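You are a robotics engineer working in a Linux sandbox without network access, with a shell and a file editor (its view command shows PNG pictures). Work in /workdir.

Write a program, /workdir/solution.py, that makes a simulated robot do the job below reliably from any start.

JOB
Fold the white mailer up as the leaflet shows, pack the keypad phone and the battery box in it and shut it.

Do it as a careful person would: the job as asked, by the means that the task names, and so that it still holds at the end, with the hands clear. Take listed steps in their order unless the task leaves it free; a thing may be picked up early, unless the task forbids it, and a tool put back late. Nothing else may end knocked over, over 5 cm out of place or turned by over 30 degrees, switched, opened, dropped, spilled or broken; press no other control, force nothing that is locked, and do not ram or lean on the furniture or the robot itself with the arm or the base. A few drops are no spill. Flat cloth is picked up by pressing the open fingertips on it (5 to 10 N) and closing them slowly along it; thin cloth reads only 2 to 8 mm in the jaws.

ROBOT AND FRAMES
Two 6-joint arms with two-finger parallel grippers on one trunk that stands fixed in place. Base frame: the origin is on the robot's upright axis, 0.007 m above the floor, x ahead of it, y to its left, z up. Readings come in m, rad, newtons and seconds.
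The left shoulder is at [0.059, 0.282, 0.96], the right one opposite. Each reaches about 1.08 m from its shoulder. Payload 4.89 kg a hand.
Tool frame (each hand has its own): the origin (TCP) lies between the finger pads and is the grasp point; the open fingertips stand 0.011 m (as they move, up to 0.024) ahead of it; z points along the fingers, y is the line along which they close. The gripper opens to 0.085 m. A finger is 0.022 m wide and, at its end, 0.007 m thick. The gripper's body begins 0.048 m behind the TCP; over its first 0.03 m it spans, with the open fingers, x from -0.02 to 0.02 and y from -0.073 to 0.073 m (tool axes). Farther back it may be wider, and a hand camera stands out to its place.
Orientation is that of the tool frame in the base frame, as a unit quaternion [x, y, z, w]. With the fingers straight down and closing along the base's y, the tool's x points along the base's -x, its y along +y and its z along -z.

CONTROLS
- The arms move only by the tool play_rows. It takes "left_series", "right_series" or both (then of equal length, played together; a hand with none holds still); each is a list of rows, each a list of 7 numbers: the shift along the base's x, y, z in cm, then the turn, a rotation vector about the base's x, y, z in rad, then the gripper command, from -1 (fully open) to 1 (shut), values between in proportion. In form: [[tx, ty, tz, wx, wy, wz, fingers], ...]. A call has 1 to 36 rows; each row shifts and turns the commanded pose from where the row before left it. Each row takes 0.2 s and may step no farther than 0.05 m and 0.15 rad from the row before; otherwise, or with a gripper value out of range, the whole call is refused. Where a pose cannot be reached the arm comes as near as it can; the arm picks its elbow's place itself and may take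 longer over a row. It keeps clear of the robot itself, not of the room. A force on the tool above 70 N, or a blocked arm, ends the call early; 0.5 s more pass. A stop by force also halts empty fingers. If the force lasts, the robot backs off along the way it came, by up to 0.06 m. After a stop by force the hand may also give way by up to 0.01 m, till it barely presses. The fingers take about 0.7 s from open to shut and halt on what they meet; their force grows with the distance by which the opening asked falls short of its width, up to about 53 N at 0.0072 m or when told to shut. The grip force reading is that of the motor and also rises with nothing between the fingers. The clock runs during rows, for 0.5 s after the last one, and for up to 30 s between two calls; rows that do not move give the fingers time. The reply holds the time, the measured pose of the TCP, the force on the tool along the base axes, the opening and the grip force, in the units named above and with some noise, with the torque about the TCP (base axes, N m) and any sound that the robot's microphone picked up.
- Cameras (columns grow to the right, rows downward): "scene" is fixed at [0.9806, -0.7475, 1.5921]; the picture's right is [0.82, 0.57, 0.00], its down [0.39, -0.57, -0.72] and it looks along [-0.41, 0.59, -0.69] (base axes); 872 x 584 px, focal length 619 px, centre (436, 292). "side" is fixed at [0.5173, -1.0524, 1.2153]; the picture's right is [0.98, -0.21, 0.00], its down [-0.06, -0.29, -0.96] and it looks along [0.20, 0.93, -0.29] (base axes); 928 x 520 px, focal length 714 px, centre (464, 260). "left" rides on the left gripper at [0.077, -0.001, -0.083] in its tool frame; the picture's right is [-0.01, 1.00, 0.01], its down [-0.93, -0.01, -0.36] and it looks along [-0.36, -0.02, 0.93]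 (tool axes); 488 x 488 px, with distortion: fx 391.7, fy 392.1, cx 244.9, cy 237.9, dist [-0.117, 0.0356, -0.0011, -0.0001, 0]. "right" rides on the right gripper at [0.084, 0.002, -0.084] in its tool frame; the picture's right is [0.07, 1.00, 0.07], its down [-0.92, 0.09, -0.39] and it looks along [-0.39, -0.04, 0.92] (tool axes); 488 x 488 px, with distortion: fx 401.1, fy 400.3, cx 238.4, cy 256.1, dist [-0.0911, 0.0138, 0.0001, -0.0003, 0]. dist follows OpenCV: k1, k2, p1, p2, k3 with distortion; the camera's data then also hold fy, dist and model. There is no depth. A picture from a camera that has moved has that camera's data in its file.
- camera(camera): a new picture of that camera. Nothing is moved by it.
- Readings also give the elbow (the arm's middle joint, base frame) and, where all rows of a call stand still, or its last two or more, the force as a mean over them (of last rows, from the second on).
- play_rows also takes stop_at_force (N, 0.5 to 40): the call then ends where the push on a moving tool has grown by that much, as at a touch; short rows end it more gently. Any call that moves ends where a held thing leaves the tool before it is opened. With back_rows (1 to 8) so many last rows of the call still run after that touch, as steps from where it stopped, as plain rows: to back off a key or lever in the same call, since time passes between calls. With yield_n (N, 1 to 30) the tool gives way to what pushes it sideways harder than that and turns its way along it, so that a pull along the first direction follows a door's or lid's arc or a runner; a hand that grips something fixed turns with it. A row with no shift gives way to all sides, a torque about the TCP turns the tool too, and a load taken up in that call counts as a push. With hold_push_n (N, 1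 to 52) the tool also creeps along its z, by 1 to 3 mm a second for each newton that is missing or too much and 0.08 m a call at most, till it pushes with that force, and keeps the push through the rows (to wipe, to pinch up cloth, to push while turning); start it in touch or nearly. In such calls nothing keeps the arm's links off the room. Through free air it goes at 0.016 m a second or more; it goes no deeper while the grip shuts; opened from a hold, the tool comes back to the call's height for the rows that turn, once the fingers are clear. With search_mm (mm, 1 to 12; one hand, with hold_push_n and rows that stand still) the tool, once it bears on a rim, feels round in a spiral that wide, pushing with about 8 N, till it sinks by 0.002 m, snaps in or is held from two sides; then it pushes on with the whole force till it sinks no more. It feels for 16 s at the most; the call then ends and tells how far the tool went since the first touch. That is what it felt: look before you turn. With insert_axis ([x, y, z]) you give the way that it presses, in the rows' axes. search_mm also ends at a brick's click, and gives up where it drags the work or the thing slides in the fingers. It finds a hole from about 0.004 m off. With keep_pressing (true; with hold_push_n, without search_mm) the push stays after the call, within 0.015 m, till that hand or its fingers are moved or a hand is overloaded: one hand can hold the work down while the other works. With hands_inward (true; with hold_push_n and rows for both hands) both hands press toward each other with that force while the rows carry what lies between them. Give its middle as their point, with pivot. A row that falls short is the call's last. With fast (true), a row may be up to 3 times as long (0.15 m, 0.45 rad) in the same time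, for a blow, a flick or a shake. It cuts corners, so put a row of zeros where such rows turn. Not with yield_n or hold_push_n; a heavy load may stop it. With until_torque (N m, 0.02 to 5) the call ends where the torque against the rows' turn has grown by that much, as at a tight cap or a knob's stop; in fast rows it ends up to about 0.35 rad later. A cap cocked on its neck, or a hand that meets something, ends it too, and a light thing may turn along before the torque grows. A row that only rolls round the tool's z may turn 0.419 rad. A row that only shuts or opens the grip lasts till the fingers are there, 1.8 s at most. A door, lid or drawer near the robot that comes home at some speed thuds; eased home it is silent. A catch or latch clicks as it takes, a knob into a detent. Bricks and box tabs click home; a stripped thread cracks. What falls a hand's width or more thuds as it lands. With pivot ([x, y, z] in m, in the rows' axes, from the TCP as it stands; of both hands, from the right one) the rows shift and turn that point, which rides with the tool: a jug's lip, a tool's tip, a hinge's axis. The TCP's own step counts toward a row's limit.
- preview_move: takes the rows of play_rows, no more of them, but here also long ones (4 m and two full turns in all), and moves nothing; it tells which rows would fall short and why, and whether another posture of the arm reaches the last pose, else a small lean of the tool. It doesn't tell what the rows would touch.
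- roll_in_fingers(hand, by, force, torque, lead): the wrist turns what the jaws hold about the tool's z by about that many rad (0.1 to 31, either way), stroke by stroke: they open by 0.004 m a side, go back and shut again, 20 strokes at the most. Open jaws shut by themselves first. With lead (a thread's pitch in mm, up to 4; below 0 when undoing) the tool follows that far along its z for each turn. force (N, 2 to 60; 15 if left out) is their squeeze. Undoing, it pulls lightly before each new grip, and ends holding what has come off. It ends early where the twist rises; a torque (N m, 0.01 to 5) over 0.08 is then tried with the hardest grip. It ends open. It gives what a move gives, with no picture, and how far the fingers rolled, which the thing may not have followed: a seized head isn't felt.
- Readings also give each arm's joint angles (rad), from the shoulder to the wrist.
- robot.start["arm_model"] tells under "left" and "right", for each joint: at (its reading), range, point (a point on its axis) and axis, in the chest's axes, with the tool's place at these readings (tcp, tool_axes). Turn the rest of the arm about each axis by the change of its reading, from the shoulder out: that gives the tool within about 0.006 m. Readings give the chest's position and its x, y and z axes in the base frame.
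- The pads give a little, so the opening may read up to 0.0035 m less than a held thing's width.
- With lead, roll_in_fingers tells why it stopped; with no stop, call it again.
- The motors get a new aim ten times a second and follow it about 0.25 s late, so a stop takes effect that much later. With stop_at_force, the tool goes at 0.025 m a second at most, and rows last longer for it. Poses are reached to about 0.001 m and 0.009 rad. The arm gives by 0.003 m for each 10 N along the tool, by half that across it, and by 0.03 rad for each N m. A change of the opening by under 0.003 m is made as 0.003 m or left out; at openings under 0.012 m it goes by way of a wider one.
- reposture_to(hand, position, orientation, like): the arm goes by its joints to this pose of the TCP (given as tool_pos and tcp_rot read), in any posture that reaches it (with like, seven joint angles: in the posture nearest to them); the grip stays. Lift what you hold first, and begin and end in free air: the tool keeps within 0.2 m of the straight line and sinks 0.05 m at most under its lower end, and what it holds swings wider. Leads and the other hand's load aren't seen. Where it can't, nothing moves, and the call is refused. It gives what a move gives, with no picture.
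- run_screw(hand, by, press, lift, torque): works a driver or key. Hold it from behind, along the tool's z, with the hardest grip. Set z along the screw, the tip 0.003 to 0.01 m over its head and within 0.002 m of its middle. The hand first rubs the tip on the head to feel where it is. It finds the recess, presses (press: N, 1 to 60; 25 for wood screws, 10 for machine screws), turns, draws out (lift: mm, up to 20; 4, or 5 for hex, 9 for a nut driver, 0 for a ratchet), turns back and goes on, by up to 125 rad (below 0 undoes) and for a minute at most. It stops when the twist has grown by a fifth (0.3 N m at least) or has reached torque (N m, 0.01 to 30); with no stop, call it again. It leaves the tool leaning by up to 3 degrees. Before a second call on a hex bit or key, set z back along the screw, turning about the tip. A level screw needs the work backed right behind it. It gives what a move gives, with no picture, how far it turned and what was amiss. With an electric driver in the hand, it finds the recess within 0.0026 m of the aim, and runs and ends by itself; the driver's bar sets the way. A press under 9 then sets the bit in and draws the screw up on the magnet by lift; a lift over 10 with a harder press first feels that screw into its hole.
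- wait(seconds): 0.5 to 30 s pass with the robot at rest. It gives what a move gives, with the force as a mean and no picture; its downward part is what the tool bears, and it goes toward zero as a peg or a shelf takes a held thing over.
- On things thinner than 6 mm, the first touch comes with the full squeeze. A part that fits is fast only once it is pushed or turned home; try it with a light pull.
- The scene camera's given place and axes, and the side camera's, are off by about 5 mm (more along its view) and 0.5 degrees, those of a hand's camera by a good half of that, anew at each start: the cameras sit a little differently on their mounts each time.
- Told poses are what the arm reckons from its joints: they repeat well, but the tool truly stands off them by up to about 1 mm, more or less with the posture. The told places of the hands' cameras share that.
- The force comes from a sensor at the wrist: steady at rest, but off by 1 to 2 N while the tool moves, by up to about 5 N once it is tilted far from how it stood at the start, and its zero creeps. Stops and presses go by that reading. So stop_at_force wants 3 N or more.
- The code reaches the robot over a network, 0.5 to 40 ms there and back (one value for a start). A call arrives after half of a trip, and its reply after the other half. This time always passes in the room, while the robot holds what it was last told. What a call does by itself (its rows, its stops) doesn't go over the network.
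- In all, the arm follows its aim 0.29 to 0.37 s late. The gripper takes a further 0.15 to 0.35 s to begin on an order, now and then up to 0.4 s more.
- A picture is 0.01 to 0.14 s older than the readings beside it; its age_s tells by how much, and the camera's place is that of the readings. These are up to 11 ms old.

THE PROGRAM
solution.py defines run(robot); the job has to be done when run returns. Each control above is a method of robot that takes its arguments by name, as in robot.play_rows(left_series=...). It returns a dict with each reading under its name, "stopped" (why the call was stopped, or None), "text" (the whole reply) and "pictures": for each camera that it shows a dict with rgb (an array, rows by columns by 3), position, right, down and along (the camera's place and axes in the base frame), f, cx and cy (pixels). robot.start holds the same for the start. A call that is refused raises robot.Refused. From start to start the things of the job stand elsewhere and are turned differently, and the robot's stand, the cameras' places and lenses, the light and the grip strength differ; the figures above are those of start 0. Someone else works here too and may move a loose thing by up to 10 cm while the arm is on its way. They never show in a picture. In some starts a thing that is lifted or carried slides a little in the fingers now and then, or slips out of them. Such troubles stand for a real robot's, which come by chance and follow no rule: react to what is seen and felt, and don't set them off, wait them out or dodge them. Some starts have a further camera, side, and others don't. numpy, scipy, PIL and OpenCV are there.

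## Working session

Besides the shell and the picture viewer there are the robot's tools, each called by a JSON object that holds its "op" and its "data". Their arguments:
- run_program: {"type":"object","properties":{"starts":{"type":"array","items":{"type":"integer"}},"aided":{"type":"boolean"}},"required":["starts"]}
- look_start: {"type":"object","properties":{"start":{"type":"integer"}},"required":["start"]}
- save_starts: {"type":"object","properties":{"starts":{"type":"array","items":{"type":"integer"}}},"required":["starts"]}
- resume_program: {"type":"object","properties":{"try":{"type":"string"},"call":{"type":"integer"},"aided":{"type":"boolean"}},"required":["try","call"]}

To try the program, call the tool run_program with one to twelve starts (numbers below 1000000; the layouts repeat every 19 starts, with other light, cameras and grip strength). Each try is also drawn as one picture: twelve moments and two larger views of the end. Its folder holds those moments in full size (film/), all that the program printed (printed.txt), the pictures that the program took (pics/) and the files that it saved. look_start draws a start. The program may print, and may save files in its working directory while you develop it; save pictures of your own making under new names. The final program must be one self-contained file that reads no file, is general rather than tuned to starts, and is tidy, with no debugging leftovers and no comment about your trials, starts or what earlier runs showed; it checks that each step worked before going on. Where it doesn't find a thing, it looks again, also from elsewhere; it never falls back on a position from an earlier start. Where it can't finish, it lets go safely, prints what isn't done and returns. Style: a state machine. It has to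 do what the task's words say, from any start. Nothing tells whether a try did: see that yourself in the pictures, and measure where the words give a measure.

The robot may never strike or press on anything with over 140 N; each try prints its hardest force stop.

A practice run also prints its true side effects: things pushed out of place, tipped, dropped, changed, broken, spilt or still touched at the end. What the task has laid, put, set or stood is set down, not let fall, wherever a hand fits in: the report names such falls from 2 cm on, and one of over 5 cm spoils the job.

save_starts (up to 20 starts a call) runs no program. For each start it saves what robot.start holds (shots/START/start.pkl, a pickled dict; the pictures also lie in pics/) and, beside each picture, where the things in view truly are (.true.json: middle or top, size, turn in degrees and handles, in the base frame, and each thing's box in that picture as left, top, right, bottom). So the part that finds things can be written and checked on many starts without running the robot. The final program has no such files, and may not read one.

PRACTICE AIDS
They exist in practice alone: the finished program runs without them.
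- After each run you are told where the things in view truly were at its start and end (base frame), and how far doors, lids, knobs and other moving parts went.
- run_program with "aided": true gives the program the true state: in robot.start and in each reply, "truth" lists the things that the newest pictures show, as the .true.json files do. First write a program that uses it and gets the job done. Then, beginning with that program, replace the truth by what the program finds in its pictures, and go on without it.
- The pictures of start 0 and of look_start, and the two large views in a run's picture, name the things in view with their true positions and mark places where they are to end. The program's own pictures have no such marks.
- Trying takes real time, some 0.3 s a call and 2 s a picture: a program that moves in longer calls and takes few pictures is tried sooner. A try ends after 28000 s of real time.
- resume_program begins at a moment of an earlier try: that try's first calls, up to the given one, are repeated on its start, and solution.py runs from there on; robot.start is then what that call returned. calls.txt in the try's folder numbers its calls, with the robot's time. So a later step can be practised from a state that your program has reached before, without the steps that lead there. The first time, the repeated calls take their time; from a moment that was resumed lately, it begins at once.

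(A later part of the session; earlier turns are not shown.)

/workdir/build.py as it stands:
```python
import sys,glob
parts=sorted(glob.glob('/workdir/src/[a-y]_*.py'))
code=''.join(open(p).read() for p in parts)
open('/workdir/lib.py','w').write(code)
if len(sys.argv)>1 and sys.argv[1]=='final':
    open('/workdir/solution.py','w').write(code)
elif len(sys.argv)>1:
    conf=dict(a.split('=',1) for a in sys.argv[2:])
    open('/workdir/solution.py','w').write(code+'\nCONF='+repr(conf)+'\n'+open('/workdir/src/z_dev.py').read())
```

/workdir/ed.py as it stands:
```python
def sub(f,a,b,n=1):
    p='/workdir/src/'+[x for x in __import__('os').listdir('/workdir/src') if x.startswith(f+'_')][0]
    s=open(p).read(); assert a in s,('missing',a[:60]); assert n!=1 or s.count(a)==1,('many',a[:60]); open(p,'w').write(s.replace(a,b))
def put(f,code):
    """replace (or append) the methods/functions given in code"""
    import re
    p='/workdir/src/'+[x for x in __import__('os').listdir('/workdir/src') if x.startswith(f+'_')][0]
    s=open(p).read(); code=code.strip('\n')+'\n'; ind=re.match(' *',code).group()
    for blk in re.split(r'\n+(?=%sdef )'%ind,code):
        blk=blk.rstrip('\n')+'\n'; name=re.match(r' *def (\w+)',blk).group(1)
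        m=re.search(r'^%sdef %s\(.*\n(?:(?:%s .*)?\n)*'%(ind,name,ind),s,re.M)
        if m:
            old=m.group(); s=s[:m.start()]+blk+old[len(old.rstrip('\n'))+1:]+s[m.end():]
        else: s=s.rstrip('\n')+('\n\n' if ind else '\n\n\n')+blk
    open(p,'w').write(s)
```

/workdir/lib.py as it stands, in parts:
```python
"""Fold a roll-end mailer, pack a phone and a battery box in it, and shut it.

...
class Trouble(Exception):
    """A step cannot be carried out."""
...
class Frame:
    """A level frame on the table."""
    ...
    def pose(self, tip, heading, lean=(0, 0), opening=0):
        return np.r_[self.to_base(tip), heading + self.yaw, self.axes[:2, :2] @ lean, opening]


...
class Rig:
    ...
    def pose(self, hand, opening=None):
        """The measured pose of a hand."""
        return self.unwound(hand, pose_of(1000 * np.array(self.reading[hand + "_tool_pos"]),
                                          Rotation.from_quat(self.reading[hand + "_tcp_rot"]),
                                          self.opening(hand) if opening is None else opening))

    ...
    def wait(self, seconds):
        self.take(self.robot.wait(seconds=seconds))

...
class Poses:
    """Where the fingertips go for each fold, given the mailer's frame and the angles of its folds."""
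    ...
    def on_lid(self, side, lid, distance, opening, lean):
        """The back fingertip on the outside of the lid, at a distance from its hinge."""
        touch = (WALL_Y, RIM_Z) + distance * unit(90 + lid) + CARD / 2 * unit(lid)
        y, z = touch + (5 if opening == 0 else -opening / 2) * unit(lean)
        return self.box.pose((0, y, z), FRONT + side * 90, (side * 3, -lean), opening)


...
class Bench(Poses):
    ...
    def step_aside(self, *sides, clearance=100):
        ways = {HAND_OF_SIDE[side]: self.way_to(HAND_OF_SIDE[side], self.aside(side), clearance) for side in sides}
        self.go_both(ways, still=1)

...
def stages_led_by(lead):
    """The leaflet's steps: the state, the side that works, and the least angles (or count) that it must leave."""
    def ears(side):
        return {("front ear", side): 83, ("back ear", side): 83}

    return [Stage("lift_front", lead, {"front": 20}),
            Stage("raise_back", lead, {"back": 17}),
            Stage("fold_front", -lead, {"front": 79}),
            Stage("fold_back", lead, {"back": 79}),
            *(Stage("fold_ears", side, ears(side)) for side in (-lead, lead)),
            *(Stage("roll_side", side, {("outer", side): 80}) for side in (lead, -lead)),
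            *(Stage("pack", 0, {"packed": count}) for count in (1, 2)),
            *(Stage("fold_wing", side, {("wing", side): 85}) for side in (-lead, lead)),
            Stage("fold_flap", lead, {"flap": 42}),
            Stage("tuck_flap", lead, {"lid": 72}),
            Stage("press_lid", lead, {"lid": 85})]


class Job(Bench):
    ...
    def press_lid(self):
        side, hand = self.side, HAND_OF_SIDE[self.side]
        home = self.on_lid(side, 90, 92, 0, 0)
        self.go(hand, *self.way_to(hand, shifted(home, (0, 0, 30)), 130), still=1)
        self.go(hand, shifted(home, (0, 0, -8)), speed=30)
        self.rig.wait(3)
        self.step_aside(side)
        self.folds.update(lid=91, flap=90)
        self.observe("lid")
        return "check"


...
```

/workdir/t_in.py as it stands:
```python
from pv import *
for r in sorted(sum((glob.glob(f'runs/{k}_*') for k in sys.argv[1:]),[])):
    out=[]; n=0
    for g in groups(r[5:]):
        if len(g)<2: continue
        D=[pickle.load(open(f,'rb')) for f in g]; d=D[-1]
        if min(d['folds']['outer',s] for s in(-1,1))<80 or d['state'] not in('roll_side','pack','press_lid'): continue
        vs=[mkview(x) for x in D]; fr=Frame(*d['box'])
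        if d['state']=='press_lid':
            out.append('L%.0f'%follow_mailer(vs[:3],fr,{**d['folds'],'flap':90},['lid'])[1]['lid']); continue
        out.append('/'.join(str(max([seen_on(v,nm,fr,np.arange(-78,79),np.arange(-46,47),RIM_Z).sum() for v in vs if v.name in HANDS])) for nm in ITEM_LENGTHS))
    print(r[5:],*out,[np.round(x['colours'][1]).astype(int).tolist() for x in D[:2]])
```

View /workdir/v/o.png

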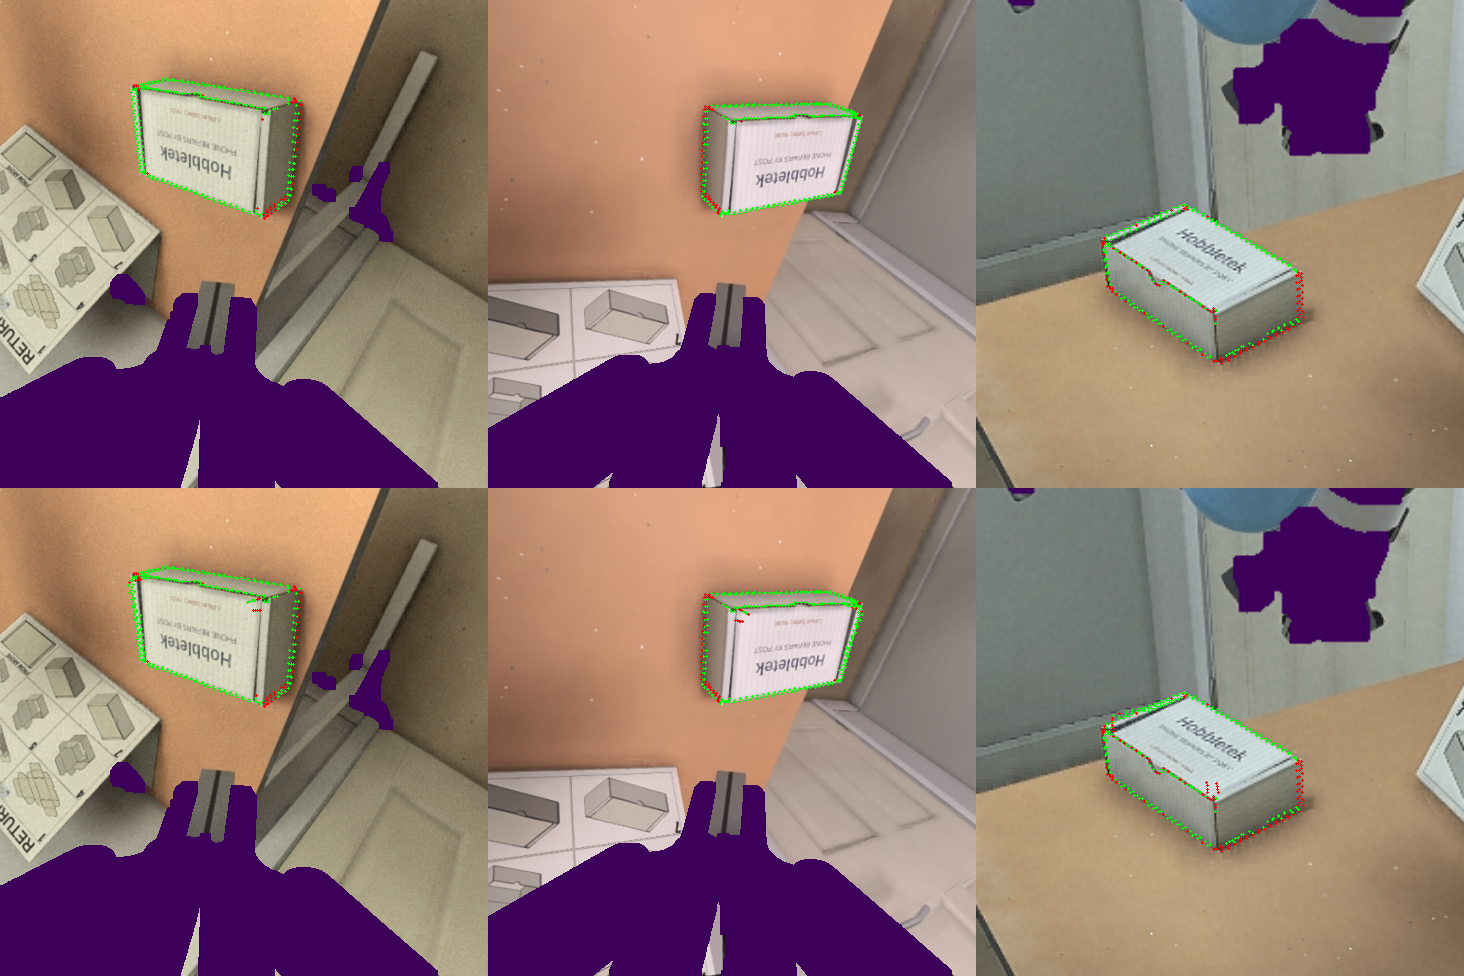

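```bash
cd /workdir && for d in runs/053_* runs/063_*; do grep -A2 'press_lid [LR]' $d/log.txt | sed -n 2p | cut -c1-130; done; python3 -c "
from lib import *
p=Poses(Frame(0,0,0,0)); print(p.on_lid(1,90,92,0,0))"; grep -h -B1 -A0 '== check' runs/0{53,63}_*/log.txt | grep 'L=' | grep 'T=' | sed 's/.*L=/L=/' | tr '\n' ';' | sed 's/ phone//g; s/ battery box//g'
```

```text
#335 t710 press_lid R(0,-32,58) e(0,1,4) F(2,-1,10) L=92 T=88
#389 t800 press_lid R(0,-33,58) e(0,0,4) F(2,-1,8) L=91 T=88
#355 t830 press_lid L(0,-33,59) e(0,0,5) F(-2,-4,13) L=92 T=88
#330 t712 press_lid R(0,-33,59) e(0,0,5) F(1,-2,8) L=92 T=88
#318 t655 press_lid R(0,-33,58) e(0,0,4) F(2,-2,10) L=92 T=88
#399 t857 press_lid L(-1,-33,58) e(-1,0,4) F(-2,-2,10) L=92 T=88
#364 t773 press_lid R(0,-33,58) e(0,0,4) F(1,-2,11) L=92 T=88
#351 t753 press_lid R(0,-33,58) e(0,0,4) F(1,-2,9) L=92 T=88
#368 t760 press_lid R(0,-33,58) e(0,0,4) F(0,-1,10) L=92 T=88
#485 t935 press_lid R(0,-34,58) e(0,-1,4) F(2,-1,9) L=92 T=88
#384 t780 press_lid R(1,-34,58) e(1,-1,4) F(2,0,7) L=92 T=88
#354 t742 press_lid R(0,-33,58) e(0,0,4) F(1,-2,12) L=92 T=88
#372 t786 press_lid R(0,-33,58) e(0,0,4) F(0,-3,9) L=92 T=88
#481 t921 press_lid R(1,-33,58) e(1,0,4) F(1,-1,10) L=92 T=88
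#359 t764 press_lid R(0,-33,58) e(0,0,4) F(-1,-2,9) L=91 T=88
#477 t951 press_lid L(-1,-33,58) e(-1,0,4) F(-1,-1,10) L=92 T=88
#366 t760 press_lid R(0,-33,58) e(0,0,4) F(1,-3,9) L=92 T=88
#353 t716 press_lid L(0,-33,58) e(0,0,4) F(-2,-3,10) L=92 T=88
#353 t716 press_lid R(0,-33,58) e(0,0,4) F(1,-1,10) L=92 T=88
[  0. -33.  62.   0.   3.   0.   0.]
L=-16/-17 T=52/53;L=87/87 T=108/93!!;L=-17/-18 T=54/54;L=88/87 T=109/92!!;L=-17/-18 T=53/54;L=90/89 T=87/91;L=-17/-18 T=53/53;L=88/86 T=110/93!!;L=-17/-18 T=53/54;L=85/87 T=108/92!!;L=-18/-18 T=69/54!!;L=87/88 T=106/92!!;L=-17/-18 T=53/54;L=89/88 T=107/91!!;L=-17/-18 T=68/54!!;L=89/88 T=106/92!!;L=-16/-18 T=53/53;L=85/86 T=109/93!!;L=-17/-17 T=53/53;L=86/86 T=109/94!!;L=-18/-17 T=54/54;L=85/86 T=109/93!!;L=-17/-18 T=53/54;L=85/87 T=108/93!!;L=-17/-17 T=53/53;L=89/88 T=106/92!!;L=-17/-18 T=54/54;L=89/88 T=106/91!!;L=-17/-18 T=53/54;L=92/87 T=86/92;L=-19/-18 T=56/54;L=85/88 T=108/92!!;L=-17/-18 T=53/54;L=88/87 T=107/92!!;L=-17/-18 T=53/54;L=87/87 T=87/93;L=-17/-18 T=53/54;L=86/87 T=88/92;
```

```bash
cd /workdir && cat > /tmp/e.py <<'EOF'
import sys; sys.path.insert(0,'/workdir')
from ed import *
sub('h','''        self.rig.wait(3)
        self.step_aside(side)
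        self.folds.update(lid=91, flap=90)
''','''        self.rig.wait(3)
        if self.rig.pose(hand)[2] > home[2]:
            raise Trouble("the lid does not go down flush")
        self.step_aside(side)
        self.folds.update(lid=91, flap=86)
''')
sub('h','{"lid": 85}','{"lid": 77}')
EOF
python3 /tmp/e.py && python3 build.py && sed -i "s/'flap':90/'flap':86/" t_in.py && python3 t_in.py 053 063 | cut -c1-70
```

```text
053_start0 0/0 0/0 2322/0 1900/0 337/4201 L90 [[199, 188, 185], [213, 
053_start10 0/0 0/0 2285/0 2206/0 441/4506 L91 [[213, 208, 194], [230,
053_start14 0/0 0/0 2493/0 2558/0 371/4359 L92 [[201, 198, 204], [214,
053_start16 0/0 0/0 1667/0 1658/0 461/4155 L105 [[174, 166, 154], [193
053_start2 0/0 0/0 2590/0 2403/0 437/3777 L91 [[199, 198, 197], [182, 
053_start5 0/0 0/0 2283/0 2318/0 499/3996 L84 [[217, 207, 217], [245, 
053_start7 0/0 0/0 1859/0 1595/0 482/4319 L90 [[211, 191, 184], [229, 
053_start8 0/0 0/0 1810/0 1643/0 298/4115 L92 [[254, 247, 237], [230, 
063_start1 0/0 0/0 2105/0 1770/0 284/4545 L92 [[247, 226, 220], [254, 
063_start10 0/0 0/0 0/0 2289/0 2287/0 401/4813 L91 [[213, 208, 194], [
063_start11 0/0 0/0 2502/0 2183/0 283/4534 L93 [[209, 192, 199], [212,
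063_start12 [[254, 247, 225], [254, 243, 217]]
063_start13 0/0 0/0 2629/0 2563/0 563/4019 L90 [[176, 171, 171], [181,
063_start15 0/0 0/0 3257/0 2468/0 847/4596 L92 [[210, 206, 221], [227,
063_start17 0/0 0/0 2370/0 2299/0 342/4486 L92 [[187, 186, 179], [171,
063_start18 0/0 0/0 2120/0 2171/0 592/4401 L91 [[161, 152, 141], [181,
063_start3 0/0 0/0 2443/0 1959/0 299/5221 L91 [[195, 194, 172], [208, 
063_start4 0/0 0/0 2403/0 2330/0 896/3944 L92 [[240, 234, 225], [238, 
063_start6 0/0 0/0 2638/0 2633/0 413/4689 L90 [[220, 223, 216], [222, 
063_start9 0/0 0/0 2258/0 2169/0 307/4307 L91 [[187, 180, 181], [235, 
```

```bash
cd /workdir && rm -rf src_v8 && cp -r src src_v8 && python3 build.py dev && df -h /workdir | tail -1 && du -sh runs
```

```text
/dev/vda        252G  9.7G   72G  12% /
8.0G	runs
```

{"op": "run_program", "data": {"starts": [22,24,31,25,32,36,19,26,29,35,20,27], "aided": true}}

```text
start 22: the program ran to its end; ended at 996 s after 513 calls; force stops 0; side effects: none; picture: runs/064_start22/film.png
truly, at the start (base frame, m): white mailer middle [0.553, -0.416, 0.745], turned 114.0 degrees; keypad phone middle [0.547, -0.746, 0.752], turned -49.0 degrees; white mailer inside top [0.55, -0.418, 0.747], turned 114.0 degrees; battery box middle [0.386, -0.04, 0.753], turned -178.0 degrees; white mailer right inner wall middle [0.478, -0.244, 0.745], turned to 0.0 degrees (shut 90.0, open 0.0); white mailer lid middle [0.402, -0.482, 0.745], turned to -0.0 degrees (shut 90.0, open 0.0); white mailer back wall middle [0.477, -0.45, 0.745], turned to -0.0 degrees (shut 90.0, open 0.0); white mailer right wall top middle [0.491, -0.273, 0.745], turned to 0.0 degrees (shut 90.0, open 0.0); white mailer tuck flap middle [0.33, -0.514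, 0.745], turned to -0.0 degrees (shut 90.0, open 0.0); white mailer left lid wing middle [0.443, -0.577, 0.745], turned to 0.0 degrees (shut 90.0, open 0.0); white mailer right lid wing middle [0.36, -0.388, 0.745], turned to 0.0 degrees (shut 90.0, open 0.0); white mailer left back ear middle [0.523, -0.553, 0.745], turned to 0.0 degrees (shut 90.0, open 0.0); white mailer right back ear middle [0.432, -0.345, 0.745], turned to 0.0 degrees (shut 90.0, open 0.0); white mailer right outer wall middle [0.504, -0.303, 0.745], turned to -0.0 degrees (shut 90.0, open 0.0); white mailer right front ear middle [0.583, -0.279, 0.745], turned to -0.0 degrees (shut 90.0, open 0.0); white mailer left outer wall middle [0.602, -0.529, 0.745], turned to -0.0 degrees (shut 90.0, open 0.0)
truly, at the end (base frame, m): white mailer right wall top middle [0.582, -0.149, 0.804], turned to 93.5 degrees (shut 90.0, open 0.0); white mailer left wall top middle [0.49, 0.006, 0.805], turned to 81.8 degrees (shut 90.0, open 0.0); white mailer right outer wall middle [0.583, -0.152, 0.775], turned to 89.6 degrees (shut 90.0, open 0.0); white mailer right lid wing middle [0.577, -0.14, 0.78], turned to 93.8 degrees (shut 90.0, open 0.0); white mailer left outer wall middle [0.489, 0.009, 0.775], turned to 89.6 degrees (shut 90.0, open 0.0); white mailer left lid wing middle [0.496, -0.001, 0.78], turned to 93.6 degrees (shut 90.0, open 0.0); white mailer left inner wall middle [0.492, 0.003, 0.776], turned to 97.4 degrees (shut 90.0, open 0.0); white mailer right inner wall middle [0.58, -0.146, 0.775], turned to 85.8 degrees (shut 90.0, open 0.0); white mailer lid middle [0.536, -0.071, 0.802], turned to 91.4 degrees (shut 90.0, open 0.0); leaflet middle [0.87, -0.317, 0.876], turned -86.0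 degrees; white mailer front wall middle [0.489, -0.099, 0.774], turned to 89.3 degrees (shut 90.0, open 0.0); white mailer tuck flap middle [0.492, -0.097, 0.773], turned to 88.2 degrees (shut 90.0, open 0.0); white mailer back wall middle [0.582, -0.044, 0.775], turned to 91.2 degrees (shut 90.0, open 0.0); light switch rocker middle [0.945, -0.063, 1.196], turned to 7.0 degrees (shut -7.0, open 7.0)
truly, parts that move: white mailer right inner wall turns from 90 (shut) to 0 (open) degrees: 0 at the start, 0 to 106.5 on the way, 85.8 at the end; white mailer lid turns from 90 (shut) to 0 (open) degrees: -0 at the start, -43.4 to 91.4 on the way, 91.4 at the end; white mailer back wall turns from 90 (shut) to 0 (open) degrees: -0 at the start, -0 to 143.8 on the way, 91.2 at the end; white mailer right wall top turns from 90 (shut) to 0 (open) degrees: 0 at the start, 0 to 98 on the way, 93.5 at the end; white mailer tuck flap turns from 90 (shut) to 0 (open) degrees: -0 at the start, -0.5 to 121.7 on the way, 88.2 at the end; white mailer left lid wing turns from 90 (shut) to 0 (open) degrees: 0 at the start, 0 to 161.9 on the way, 93.6 at the end; white mailer right lid wing turns from 90 (shut) to 0 (open) degrees: 0 at the start, 0 to 162.2 on the way, 93.8 at the end; white mailer left back ear turns from 90 (shut) to 0 (open) degrees: 0 at the start, -16.9 to 160 on the way, 89.5 at the end

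start 24: the program ran to its end; ended at 951 s after 452 calls; force stops 0; side effects: none; picture: runs/064_start24/film.png
truly, at the start (base frame, m): white mailer middle [0.593, -0.541, 0.732], turned 132.0 degrees; keypad phone middle [0.706, -0.107, 0.739], turned 97.0 degrees; white mailer inside top [0.59, -0.544, 0.733], turned 132.0 degrees; battery box middle [0.815, -0.754, 0.74], turned 47.0 degrees; white mailer right lid wing middle [0.401, -0.576, 0.732], turned to 0.0 degrees (shut 90.0, open 0.0); white mailer lid middle [0.471, -0.652, 0.732], turned to -0.0 degrees (shut 90.0, open 0.0); white mailer tuck flap middle [0.413, -0.705, 0.732], turned to -0.0 degrees (shut 90.0, open 0.0); white mailer right back ear middle [0.456, -0.512, 0.732], turned to 0.0 degrees (shut 90.0, open 0.0); white mailer back wall middle [0.531, -0.597, 0.732], turned to -0.0 degrees (shut 90.0, open 0.0); white mailer right outer wall middle [0.51, -0.45, 0.732], turned to -0.0 degrees (shut 90.0, open 0.0); white mailer left lid wing middle [0.54, -0.729, 0.732], turned to 0.0 degrees (shut 90.0, open 0.0); white mailer right wall top middle [0.488, -0.426, 0.732], turned to 0.0 degrees (shut 90.0, open 0.0); white mailer right inner wall middle [0.466, -0.402, 0.732], turned to 0.0 degrees (shut 90.0, open 0.0); white mailer left back ear middle [0.609, -0.68, 0.732], turned to 0.0 degrees (shut 90.0, open 0.0); white mailer right front ear middle [0.577, -0.402, 0.732], turned to -0.0 degrees (shut 90.0, open 0.0); white mailer left outer wall middle [0.676, -0.632, 0.732], turned to -0.0 degrees (shut 90.0, open 0.0)
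truly, at the end (base frame, m): white mailer middle [0.596, -0.154, 0.732], turned -79.0 degrees; white mailer left wall top middle [0.579, -0.065, 0.791], turned to 86.3 degrees (shut 90.0, open 0.0); white mailer right wall top middle [0.613, -0.242, 0.791], turned to 93.4 degrees (shut 90.0, open 0.0); white mailer right outer wall middle [0.614, -0.245, 0.762], turned to 89.5 degrees (shut 90.0, open 0.0); white mailer left outer wall middle [0.579, -0.062, 0.762], turned to 89.5 degrees (shut 90.0, open 0.0); white mailer left lid wing middle [0.582, -0.074, 0.767], turned to 92.9 degrees (shut 90.0, open 0.0); white mailer right lid wing middle [0.612, -0.232, 0.767], turned to 95.5 degrees (shut 90.0, open 0.0); white mailer left inner wall middle [0.58, -0.069, 0.762], turned to 92.9 degrees (shut 90.0, open 0.0); white mailer right inner wall middle [0.613, -0.238, 0.762], turned to 85.9 degrees (shut 90.0, open 0.0); white mailer lid middle [0.597, -0.154, 0.789], turned to 91.5 degrees (shut 90.0, open 0.0); white mailer front wall middle [0.543, -0.164, 0.761], turned to 89.3 degrees (shut 90.0, open 0.0); white mailer tuck flap middle [0.546, -0.163, 0.76], turned to 88.1 degrees (shut 90.0, open 0.0); white mailer back wall middle [0.649, -0.143, 0.762], turned to 91.1 degrees (shut 90.0, open 0.0); leaflet middle [0.981, -0.4, 0.863], turned -74.0 degrees
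truly, parts that move: white mailer right lid wing turns from 90 (shut) to 0 (open) degrees: 0 at the start, 0 to 165.3 on the way, 95.5 at the end; white mailer lid turns from 90 (shut) to 0 (open) degrees: -0 at the start, -44 to 91.5 on the way, 91.5 at the end; white mailer tuck flap turns from 90 (shut) to 0 (open) degrees: -0 at the start, -0.7 to 119.2 on the way, 88.1 at the end; white mailer right back ear turns from 90 (shut) to 0 (open) degrees: 0 at the start, -18.6 to 159.6 on the way, 89.5 at the end; white mailer back wall turns from 90 (shut) to 0 (open) degrees: -0 at the start, -0 to 144.5 on the way, 91.1 at the end; white mailer right outer wall turns from 90 (shut) to 0 (open) degrees: -0 at the start, -0.1 to 90.5 on the way, 89.5 at the end; white mailer left lid wing turns from 90 (shut) to 0 (open) degrees: 0 at the start, 0 to 160.5 on the way, 92.9 at the end; white mailer right wall top turns from 90 (shut) to 0 (open) degrees: 0 at the start, 0 to 98.3 on the way, 93.4 at the end

start 31: the program ran to its end; ended at 836 s after 416 calls; force stops 0; side effects: none; picture: runs/064_start31/film.png
truly, at the start (base frame, m): white mailer middle [0.78, -0.203, 0.737], turned -10.0 degrees; keypad phone middle [0.882, -0.389, 0.744], turned 118.0 degrees; white mailer inside top [0.781, -0.199, 0.739], turned -10.0 degrees; battery box middle [0.605, 0.141, 0.744], turned -171.0 degrees; white mailer left front ear middle [0.654, -0.264, 0.737], turned to -0.0 degrees (shut 90.0, open 0.0); white mailer left lid wing middle [0.707, -0.022, 0.737], turned to 0.0 degrees (shut 90.0, open 0.0); white mailer front wall middle [0.766, -0.285, 0.737], turned to 0.0 degrees (shut 90.0, open 0.0); white mailer left wall top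 middle [0.627, -0.176, 0.737], turned to 0.0 degrees (shut 90.0, open 0.0); white mailer left back ear middle [0.683, -0.103, 0.737], turned to 0.0 degrees (shut 90.0, open 0.0); white mailer left outer wall middle [0.659, -0.182, 0.737], turned to -0.0 degrees (shut 90.0, open 0.0); white mailer left inner wall middle [0.595, -0.17, 0.737], turned to 0.0 degrees (shut 90.0, open 0.0); white mailer tuck flap middle [0.823, 0.037, 0.737], turned to -0.0 degrees (shut 90.0, open 0.0)
truly, at the end (base frame, m): white mailer middle [0.623, -0.024, 0.737], turned -86.0 degrees; white mailer left wall top middle [0.617, 0.066, 0.796], turned to 92.1 degrees (shut 90.0, open 0.0); white mailer right wall top middle [0.629, -0.114, 0.796], turned to 91.6 degrees (shut 90.0, open 0.0); white mailer left front ear middle [0.586, 0.064, 0.766], turned to 89.6 degrees (shut 90.0, open 0.0); white mailer left outer wall middle [0.616, 0.069, 0.767], turned to 89.5 degrees (shut 90.0, open 0.0); white mailer right outer wall middle [0.629, -0.117, 0.767], turned to 89.5 degrees (shut 90.0, open 0.0); white mailer left lid wing middle [0.618, 0.057, 0.772], turned to 93.1 degrees (shut 90.0, open 0.0); white mailer right lid wing middle [0.629, -0.104, 0.772], turned to 94.0 degrees (shut 90.0, open 0.0); white mailer left inner wall middle [0.617, 0.062, 0.767], turned to 87.2 degrees (shut 90.0, open 0.0); white mailer right inner wall middle [0.628, -0.11, 0.767], turned to 87.8 degrees (shut 90.0, open 0.0); white mailer lid middle [0.623, -0.024, 0.794], turned to 91.5 degrees (shut 90.0, open 0.0); white mailer front wall middle [0.568, -0.028, 0.767], turned to 89.3 degrees (shut 90.0, open 0.0); white mailer tuck flap middle [0.572, -0.027, 0.766], turned to 88.1 degrees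 (shut 90.0, open 0.0); white mailer back wall middle [0.676, -0.02, 0.767], turned to 91.1 degrees (shut 90.0, open 0.0)
truly, parts that move: white mailer left front ear turns from 90 (shut) to 0 (open) degrees: -0 at the start, -20.5 to 159 on the way, 89.6 at the end; white mailer left lid wing turns from 90 (shut) to 0 (open) degrees: 0 at the start, 0 to 161 on the way, 93.1 at the end; white mailer front wall turns from 90 (shut) to 0 (open) degrees: 0 at the start, 0 to 143.7 on the way, 89.3 at the end; white mailer left wall top turns from 90 (shut) to 0 (open) degrees: 0 at the start, 0 to 98.4 on the way, 92.1 at the end; white mailer left back ear turns from 90 (shut) to 0 (open) degrees: 0 at the start, -17.9 to 160.6 on the way, 89.5 at the end; white mailer left outer wall turns from 90 (shut) to 0 (open) degrees: -0 at the start, -0.1 to 90.5 on the way, 89.5 at the end; white mailer left inner wall turns from 90 (shut) to 0 (open) degrees: 0 at the start, 0 to 100 on the way, 87.2 at the end; white mailer tuck flap turns from 90 (shut) to 0 (open) degrees: -0 at the start, -0.5 to 123.3 on the way, 88.1 at the end

start 25: the program ran to its end; ended at 956 s after 426 calls; force stops 1, the hardest at 70 N; side effects: none; picture: runs/064_start25/film.png
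truly, at the start (base frame, m): white mailer middle [0.551, 0.033, 0.735], turned -110.0 degrees; keypad phone middle [0.63, 0.306, 0.741], turned 33.0 degrees; white mailer inside top [0.555, 0.032, 0.736], turned -110.0 degrees; battery box middle [0.631, -0.318, 0.743], turned -145.0 degrees; white mailer left inner wall middle [0.614, 0.211, 0.735], turned to 0.0 degrees (shut 90.0, open 0.0); white mailer left wall top middle [0.603, 0.18, 0.735], turned to 0.0 degrees (shut 90.0, open 0.0); white mailer left outer wall middle [0.592, 0.149, 0.735], turned to -0.0 degrees (shut 90.0, open 0.0); white mailer left front ear middle [0.512, 0.168, 0.735], turned to -0.0 degrees (shut 90.0, open 0.0); white mailer right lid wing middle [0.673, -0.12, 0.735], turned to 0.0 degrees (shut 90.0, open 0.0); white mailer left back ear middle [0.666, 0.113, 0.735], turned to 0.0 degrees (shut 90.0, open 0.0); white mailer right back ear middle [0.59, -0.101, 0.735], turned to 0.0 degrees (shut 90.0, open 0.0); white mailer front wall middle [0.473, 0.061, 0.735], turned to 0.0 degrees (shut 90.0, open 0.0); white mailer tuck flap middle [0.781, -0.048, 0.735], turned to -0.0 degrees (shut 90.0, open 0.0); white mailer left lid wing middle [0.742, 0.076, 0.735], turned to 0.0 degrees (shut 90.0, open 0.0); white mailer lid middle [0.707, -0.022, 0.735], turned to -0.0 degrees (shut 90.0, open 0.0); white mailer back wall middle [0.63, 0.005, 0.735], turned to -0.0 degrees (shut 90.0, open 0.0)
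truly, at the end (base frame, m): white mailer left wall top middle [0.553, 0.076, 0.794], turned to 87.6 degrees (shut 90.0, open 0.0); white mailer right wall top middle [0.525, -0.102, 0.794], turned to 93.5 degrees (shut 90.0, open 0.0); white mailer left outer wall middle [0.554, 0.079, 0.765], turned to 89.5 degrees (shut 90.0, open 0.0); white mailer right outer wall middle [0.525, -0.105, 0.765], turned to 89.6 degrees (shut 90.0, open 0.0); white mailer right lid wing middle [0.528, -0.093, 0.77], turned to 94.2 degrees (shut 90.0, open 0.0); white mailer left lid wing middle [0.553, 0.066, 0.77], turned to 95.3 degrees (shut 90.0, open 0.0); white mailer left inner wall middle [0.553, 0.072, 0.765], turned to 91.7 degrees (shut 90.0, open 0.0); white mailer right inner wall middle [0.526, -0.098, 0.765], turned to 85.8 degrees (shut 90.0, open 0.0); white mailer lid middle [0.54, -0.013, 0.792], turned to 91.5 degrees (shut 90.0, open 0.0); white mailer front wall middle [0.486, -0.005, 0.764], turned to 89.3 degrees (shut 90.0, open 0.0); white mailer tuck flap middle [0.489, -0.005, 0.763], turned to 88.1 degrees (shut 90.0, open 0.0); white mailer back wall middle [0.592, -0.021, 0.765], turned to 91.1 degrees (shut 90.0, open 0.0)
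truly, parts that move: white mailer left inner wall turns from 90 (shut) to 0 (open) degrees: 0 at the start, 0 to 123.7 on the way, 91.7 at the end; white mailer left wall top turns from 90 (shut) to 0 (open) degrees: 0 at the start, 0 to 89 on the way, 87.6 at the end; white mailer left outer wall turns from 90 (shut) to 0 (open) degrees: -0 at the start, -0 to 90.6 on the way, 89.5 at the end; white mailer left front ear turns from 90 (shut) to 0 (open) degrees: -0 at the start, -24.8 to 161 on the way, 89.5 at the end; white mailer right lid wing turns from 90 (shut) to 0 (open) degrees: 0 at the start, 0 to 162.5 on the way, 94.2 at the end; white mailer left back ear turns from 90 (shut) to 0 (open) degrees: 0 at the start, -16.5 to 161.3 on the way, 89.5 at the end; white mailer right back ear turns from 90 (shut) to 0 (open) degrees: 0 at the start, -16.5 to 159.9 on the way, 90 at the end; white mailer front wall turns from 90 (shut) to 0 (open) degrees: 0 at the start, 0 to 145.3 on the way, 89.3 at the end

start 32: the program ran to its end; ended at 747 s after 368 calls; force stops 0; side effects: none; picture: runs/064_start32/film.png
truly, at the start (base frame, m): white mailer middle [0.578, -0.27, 0.749], turned -53.0 degrees; keypad phone middle [0.429, 0.064, 0.755], turned -90.0 degrees; white mailer inside top [0.581, -0.268, 0.751], turned -53.0 degrees; battery box middle [0.905, -0.33, 0.757], turned 69.0 degrees; leaflet middle [0.847, 0.149, 0.88], turned -48.0 degrees; white mailer left lid wing middle [0.647, -0.087, 0.749], turned to 0.0 degrees (shut 90.0, open 0.0); white mailer left back ear middle [0.574, -0.13, 0.749], turned to 0.0 degrees (shut 90.0, open 0.0); white mailer tuck flap middle [0.771, -0.122, 0.749], turned to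 -0.0 degrees (shut 90.0, open 0.0); white mailer lid middle [0.709, -0.17, 0.749], turned to -0.0 degrees (shut 90.0, open 0.0); white mailer left inner wall middle [0.464, -0.121, 0.749], turned to 0.0 degrees (shut 90.0, open 0.0); white mailer left wall top middle [0.483, -0.147, 0.749], turned to 0.0 degrees (shut 90.0, open 0.0); white mailer left outer wall middle [0.503, -0.173, 0.749], turned to -0.0 degrees (shut 90.0, open 0.0); white mailer back wall middle [0.644, -0.219, 0.749], turned to -0.0 degrees (shut 90.0, open 0.0); white mailer right front ear middle [0.582, -0.41, 0.749], turned to -0.0 degrees (shut 90.0, open 0.0); white mailer right inner wall middle [0.692, -0.42, 0.749], turned to 0.0 degrees (shut 90.0, open 0.0); white mailer right wall top middle [0.673, -0.394, 0.749], turned to 0.0 degrees (shut 90.0, open 0.0)
truly, at the end (base frame, m): white mailer middle [0.599, -0.089, 0.749], turned -99.0 degrees; white mailer left wall top middle [0.613, 0.0, 0.808], turned to 93.1 degrees (shut 90.0, open 0.0); white mailer right wall top middle [0.584, -0.178, 0.808], turned to 91.0 degrees (shut 90.0, open 0.0); white mailer left front ear middle [0.583, 0.005, 0.778], turned to 89.7 degrees (shut 90.0, open 0.0); white mailer left outer wall middle [0.614, 0.003, 0.779], turned to 89.6 degrees (shut 90.0, open 0.0); white mailer left lid wing middle [0.612, -0.01, 0.784], turned to 93.4 degrees (shut 90.0, open 0.0); white mailer right outer wall middle [0.584, -0.181, 0.779], turned to 89.5 degrees (shut 90.0, open 0.0); white mailer right lid wing middle [0.587, -0.169, 0.784], turned to 94.3 degrees (shut 90.0, open 0.0); white mailer left inner wall middle [0.612, -0.004, 0.779], turned to 86.2 degrees (shut 90.0, open 0.0); white mailer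 right inner wall middle [0.585, -0.174, 0.779], turned to 88.4 degrees (shut 90.0, open 0.0); white mailer lid middle [0.599, -0.089, 0.806], turned to 91.5 degrees (shut 90.0, open 0.0); leaflet middle [0.847, 0.149, 0.88], turned -48.0 degrees; white mailer front wall middle [0.545, -0.081, 0.779], turned to 89.3 degrees (shut 90.0, open 0.0); white mailer tuck flap middle [0.548, -0.081, 0.778], turned to 88.1 degrees (shut 90.0, open 0.0); white mailer back wall middle [0.652, -0.098, 0.779], turned to 91.0 degrees (shut 90.0, open 0.0); light switch rocker middle [0.829, 0.375, 1.201], turned to 7.0 degrees (shut -7.0, open 7.0)
truly, parts that move: white mailer left lid wing turns from 90 (shut) to 0 (open) degrees: 0 at the start, 0 to 161.5 on the way, 93.4 at the end; white mailer left back ear turns from 90 (shut) to 0 (open) degrees: 0 at the start, -16.2 to 158.8 on the way, 90 at the end; white mailer tuck flap turns from 90 (shut) to 0 (open) degrees: -0 at the start, -0.5 to 121.3 on the way, 88.1 at the end; white mailer lid turns from 90 (shut) to 0 (open) degrees: -0 at the start, -42.9 to 91.5 on the way, 91.5 at the end; white mailer left inner wall turns from 90 (shut) to 0 (open) degrees: 0 at the start, 0 to 109.3 on the way, 86.2 at the end; white mailer left wall top turns from 90 (shut) to 0 (open) degrees: 0 at the start, 0 to 98.1 on the way, 93.1 at the end; white mailer left outer wall turns from 90 (shut) to 0 (open) degrees: -0 at the start, -0.1 to 90.5 on the way, 89.6 at the end; white mailer back wall turns from 90 (shut) to 0 (open) degrees: -0 at the start, -0 to 143.5 on the way, 91 at the end

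start 36: the program ran to its end; ended at 863 s after 409 calls; force stops 0; side effects: none; picture: runs/064_start36/film.png
truly, at the start (base frame, m): white mailer middle [0.739, -0.286, 0.746], turned 96.0 degrees; keypad phone middle [0.468, 0.098, 0.752], turned -28.0 degrees; white mailer inside top [0.735, -0.286, 0.747], turned 96.0 degrees; battery box middle [0.852, -0.528, 0.753], turned -44.0 degrees; white mailer left lid wing middle [0.585, -0.406, 0.746], turned to 0.0 degrees (shut 90.0, open 0.0); white mailer tuck flap middle [0.497, -0.311, 0.746], turned to -0.0 degrees (shut 90.0, open 0.0); white mailer lid middle [0.575, -0.303, 0.746], turned to -0.0 degrees (shut 90.0, open 0.0); white mailer left back ear middle [0.669, -0.407, 0.746], turned to 0.0 degrees (shut 90.0, open 0.0); white mailer back wall middle [0.656, -0.294, 0.746], turned to -0.0 degrees (shut 90.0, open 0.0); white mailer right inner wall middle [0.72, -0.098, 0.746], turned to 0.0 degrees (shut 90.0, open 0.0); white mailer left outer wall middle [0.752, -0.408, 0.746], turned to -0.0 degrees (shut 90.0, open 0.0); white mailer left wall top middle [0.755, -0.441, 0.746], turned to 0.0 degrees (shut 90.0, open 0.0); white mailer right lid wing middle [0.564, -0.2, 0.746], turned to 0.0 degrees (shut 90.0, open 0.0); white mailer left inner wall middle [0.759, -0.473, 0.746], turned to 0.0 degrees (shut 90.0, open 0.0); white mailer right wall top middle [0.723, -0.131, 0.746], turned to 0.0 degrees (shut 90.0, open 0.0); white mailer right back ear middle [0.646, -0.181, 0.746], turned to 0.0 degrees (shut 90.0, open 0.0)
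truly, at the end (base frame, m): white mailer right wall top middle [0.552, -0.112, 0.805], turned to 88.0 degrees (shut 90.0, open 0.0); white mailer left wall top middle [0.585, 0.065, 0.805], turned to 93.4 degrees (shut 90.0, open 0.0); white mailer right outer wall middle [0.551, -0.115, 0.775], turned to 89.5 degrees (shut 90.0, open 0.0); white mailer left outer wall middle [0.586, 0.068, 0.775], turned to 89.5 degrees (shut 90.0, open 0.0); white mailer left lid wing middle [0.584, 0.056, 0.781], turned to 93.6 degrees (shut 90.0, open 0.0); white mailer right lid wing middle [0.555, -0.103, 0.781], turned to 94.3 degrees (shut 90.0, open 0.0); white mailer right inner wall middle [0.553, -0.108, 0.776], turned to 91.3 degrees (shut 90.0, open 0.0); white mailer left inner wall middle [0.585, 0.061, 0.775], turned to 85.9 degrees (shut 90.0, open 0.0); white mailer lid middle [0.569, -0.024, 0.802], turned to 91.5 degrees (shut 90.0, open 0.0); white mailer front wall middle [0.515, -0.013, 0.775], turned to 89.3 degrees (shut 90.0, open 0.0); white mailer tuck flap middle [0.518, -0.014, 0.774], turned to 88.1 degrees (shut 90.0, open 0.0); white mailer back wall middle [0.621, -0.033, 0.775], turned to 91.0 degrees (shut 90.0, open 0.0); light switch rocker middle [0.856, 0.362, 1.197], turned to 7.0 degrees (shut -7.0, open 7.0); leaflet middle [0.928, 0.074, 0.877], turned -50.0 degrees
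truly, parts that move: white mailer left lid wing turns from 90 (shut) to 0 (open) degrees: 0 at the start, 0 to 161.8 on the way, 93.6 at the end; white mailer tuck flap turns from 90 (shut) to 0 (open) degrees: -0 at the start, -0.1 to 121.7 on the way, 88.1 at the end; white mailer lid turns from 90 (shut) to 0 (open) degrees: -0 at the start, -43.1 to 91.5 on the way, 91.5 at the end; white mailer left back ear turns from 90 (shut) to 0 (open) degrees: 0 at the start, -19 to 158 on the way, 89.7 at the end; white mailer back wall turns from 90 (shut) to 0 (open) degrees: -0 at the start, -0 to 144.7 on the way, 91 at the end; white mailer right inner wall turns from 90 (shut) to 0 (open) degrees: 0 at the start, 0 to 110.6 on the way, 91.3 at the end; white mailer left outer wall turns from 90 (shut) to 0 (open) degrees: -0 at the start, -0.1 to 90.5 on the way, 89.5 at the end; white mailer left wall top turns from 90 (shut) to 0 (open) degrees: 0 at the start, 0 to 99.2 on the way, 93.4 at the end

start 19: the program ran to its end; ended at 897 s after 466 calls; force stops 0; side effects: none; picture: runs/064_start19/film.png
truly, at the start (base frame, m): white mailer middle [0.677, 0.086, 0.734], turned -141.0 degrees; keypad phone middle [0.943, -0.157, 0.741], turned -34.0 degrees; white mailer inside top [0.68, 0.083, 0.736], turned -141.0 degrees; battery box middle [0.655, 0.3, 0.742], turned 172.0 degrees; white mailer left front ear middle [0.714, 0.222, 0.734], turned to -0.0 degrees (shut 90.0, open 0.0); white mailer front wall middle [0.625, 0.151, 0.734], turned to 0.0 degrees (shut 90.0, open 0.0); white mailer right inner wall middle [0.531, -0.032, 0.734], turned to -0.0 degrees (shut 90.0, open 0.0); white mailer left outer wall middle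 [0.773, 0.164, 0.734], turned to -0.0 degrees (shut 90.0, open 0.0); white mailer left wall top middle [0.798, 0.185, 0.734], turned to 0.0 degrees (shut 90.0, open 0.0); white mailer right wall top middle [0.557, -0.012, 0.734], turned to -0.0 degrees (shut 90.0, open 0.0); white mailer left inner wall middle [0.823, 0.205, 0.734], turned to 0.0 degrees (shut 90.0, open 0.0); white mailer right back ear middle [0.641, -0.049, 0.734], turned to 0.0 degrees (shut 90.0, open 0.0); white mailer right lid wing middle [0.702, -0.108, 0.734], turned to 0.0 degrees (shut 90.0, open 0.0); white mailer right outer wall middle [0.582, 0.009, 0.734], turned to -0.0 degrees (shut 90.0, open 0.0); white mailer right front ear middle [0.537, 0.078, 0.734], turned to -0.0 degrees (shut 90.0, open 0.0); white mailer left back ear middle [0.817, 0.094, 0.734], turned to 0.0 degrees (shut 90.0, open 0.0)
truly, at the end (base frame, m): white mailer middle [0.619, 0.095, 0.734], turned -101.0 degrees; white mailer right wall top middle [0.602, 0.006, 0.793], turned to 87.8 degrees (shut 90.0, open 0.0); white mailer left wall top middle [0.636, 0.184, 0.793], turned to 93.5 degrees (shut 90.0, open 0.0); white mailer left front ear middle [0.606, 0.189, 0.762], turned to 89.5 degrees (shut 90.0, open 0.0); white mailer right outer wall middle [0.601, 0.003, 0.764], turned to 89.5 degrees (shut 90.0, open 0.0); white mailer left outer wall middle [0.637, 0.187, 0.764], turned to 89.5 degrees (shut 90.0, open 0.0); white mailer right lid wing middle [0.605, 0.016, 0.769], turned to 94.0 degrees (shut 90.0, open 0.0); white mailer left lid wing middle [0.635, 0.174, 0.769], turned to 94.2 degrees (shut 90.0, open 0.0); white mailer right inner wall middle [0.603, 0.01, 0.764], turned to 91.5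 degrees (shut 90.0, open 0.0); white mailer left inner wall middle [0.635, 0.18, 0.764], turned to 85.8 degrees (shut 90.0, open 0.0); white mailer lid middle [0.62, 0.095, 0.791], turned to 91.5 degrees (shut 90.0, open 0.0); white mailer front wall middle [0.566, 0.105, 0.763], turned to 89.4 degrees (shut 90.0, open 0.0); white mailer tuck flap middle [0.569, 0.105, 0.762], turned to 88.1 degrees (shut 90.0, open 0.0); white mailer back wall middle [0.672, 0.085, 0.764], turned to 91.0 degrees (shut 90.0, open 0.0); light switch rocker middle [0.899, 0.57, 1.185], turned to 7.0 degrees (shut -7.0, open 7.0)
truly, parts that move: white mailer left front ear turns from 90 (shut) to 0 (open) degrees: -0 at the start, -23.4 to 162 on the way, 89.5 at the end; white mailer front wall turns from 90 (shut) to 0 (open) degrees: 0 at the start, 0 to 144.8 on the way, 89.4 at the end; white mailer right inner wall turns from 90 (shut) to 0 (open) degrees: -0 at the start, -0 to 116 on the way, 91.5 at the end; white mailer left outer wall turns from 90 (shut) to 0 (open) degrees: -0 at the start, -0.1 to 90.5 on the way, 89.5 at the end; white mailer left wall top turns from 90 (shut) to 0 (open) degrees: 0 at the start, 0 to 98.2 on the way, 93.5 at the end; white mailer right wall top turns from 90 (shut) to 0 (open) degrees: -0 at the start, -0 to 89.2 on the way, 87.8 at the end; white mailer left inner wall turns from 90 (shut) to 0 (open) degrees: 0 at the start, 0 to 102.7 on the way, 85.8 at the end; white mailer right back ear turns from 90 (shut) to 0 (open) degrees: 0 at the start, -17.7 to 161.1 on the way, 89.5 at the end

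start 26: the program ran to its end; ended at 843 s after 423 calls; force stops 0; side effects: none; picture: runs/064_start26/film.png
truly, at the start (base frame, m): white mailer middle [0.731, -0.131, 0.75], turned 14.0 degrees; keypad phone middle [0.525, 0.102, 0.757], turned 46.0 degrees; white mailer inside top [0.73, -0.127, 0.752], turned 14.0 degrees; battery box middle [1.02, -0.339, 0.758], turned -15.0 degrees; white mailer left lid wing middle [0.59, 0.005, 0.75], turned to 0.0 degrees (shut 90.0, open 0.0); white mailer tuck flap middle [0.672, 0.105, 0.75], turned to -0.0 degrees (shut 90.0, open 0.0); white mailer lid middle [0.691, 0.029, 0.75], turned to -0.0 degrees (shut 90.0, open 0.0); white mailer left front ear middle [0.641, -0.239, 0.75], turned to -0.0 degrees (shut 90.0, open 0.0); white mailer left back ear middle [0.601, -0.079, 0.75], turned to 0.0 degrees (shut 90.0, open 0.0); white mailer back wall middle [0.711, -0.05, 0.75], turned to -0.0 degrees (shut 90.0, open 0.0); white mailer front wall middle [0.751, -0.212, 0.75], turned to 0.0 degrees (shut 90.0, open 0.0); white mailer right lid wing middle [0.791, 0.055, 0.75], turned to 0.0 degrees (shut 90.0, open 0.0); white mailer left wall top middle [0.58, -0.169, 0.75], turned to -0.0 degrees (shut 90.0, open 0.0); white mailer left inner wall middle [0.549, -0.177, 0.75], turned to -0.0 degrees (shut 90.0, open 0.0); white mailer left outer wall middle [0.612, -0.161, 0.75], turned to -0.0 degrees (shut 90.0, open 0.0); white mailer right back ear middle [0.821, -0.024, 0.75], turned to 0.0 degrees (shut 90.0, open 0.0)
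truly, at the end (base frame, m): white mailer middle [0.614, -0.004, 0.75], turned -81.0 degrees; keypad phone middle [0.611, -0.003, 0.76], turned 9.0 degrees; white mailer inside top [0.618, -0.004, 0.752], turned -81.0 degrees; battery box middle [1.075, -0.263, 0.758], turned -14.0 degrees
truly, parts that move: white mailer left lid wing turns from 90 (shut) to 0 (open) degrees: 0 at the start, 0 to 3 on the way, 1.4 at the end; white mailer tuck flap turns from 90 (shut) to 0 (open) degrees: -0 at the start, -0 to 1.8 on the way, 1.1 at the end; white mailer lid turns from 90 (shut) to 0 (open) degrees: -0 at the start, -40 to 8.1 on the way, -18.7 at the end; white mailer left front ear turns from 90 (shut) to 0 (open) degrees: -0 at the start, -23.9 to 145.8 on the way, 89.5 at the end; white mailer left back ear turns from 90 (shut) to 0 (open) degrees: 0 at the start, -16 to 160.9 on the way, 89.5 at the end; white mailer back wall turns from 90 (shut) to 0 (open) degrees: -0 at the start, -0 to 143.5 on the way, 89.3 at the end; white mailer front wall turns from 90 (shut) to 0 (open) degrees: 0 at the start, 0 to 145 on the way, 89.9 at the end; white mailer right lid wing turns from 90 (shut) to 0 (open) degrees: 0 at the start, 0 to 0.2 on the way, 0.2 at the end

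start 29: the program ran to its end; ended at 877 s after 437 calls; force stops 0; side effects: none; picture: runs/064_start29/film.png
truly, at the start (base frame, m): white mailer middle [0.727, 0.19, 0.749], turned 101.0 degrees; keypad phone middle [0.957, -0.03, 0.755], turned 146.0 degrees; white mailer inside top [0.723, 0.189, 0.75], turned 101.0 degrees; battery box middle [0.507, 0.475, 0.756], turned 99.0 degrees; light switch rocker middle [0.802, 0.69, 1.2], turned to 7.0 degrees (shut -7.0, open 7.0); white mailer left lid wing middle [0.585, 0.056, 0.749], turned to 0.0 degrees (shut 90.0, open 0.0); white mailer left back ear middle [0.669, 0.063, 0.749], turned to 0.0 degrees (shut 90.0, open 0.0); white mailer right inner wall middle [0.69, 0.375, 0.749], turned to 0.0 degrees (shut 90.0, open 0.0); white mailer left inner wall middle [0.764, 0.006, 0.749], turned to 0.0 degrees (shut 90.0, open 0.0); white mailer left wall top middle [0.758, 0.037, 0.749], turned to 0.0 degrees (shut 90.0, open 0.0); white mailer right wall top middle [0.696, 0.343, 0.749], turned to 0.0 degrees (shut 90.0, open 0.0); white mailer tuck flap middle [0.488, 0.142, 0.749], turned to -0.0 degrees (shut 90.0, open 0.0); white mailer lid middle [0.565, 0.158, 0.749], turned to -0.0 degrees (shut 90.0, open 0.0); white mailer left outer wall middle [0.751, 0.069, 0.749], turned to -0.0 degrees (shut 90.0, open 0.0); white mailer right outer wall middle [0.703, 0.311, 0.749], turned to -0.0 degrees (shut 90.0, open 0.0); white mailer right back ear middle [0.624, 0.285, 0.749], turned to 0.0 degrees (shut 90.0, open 0.0)
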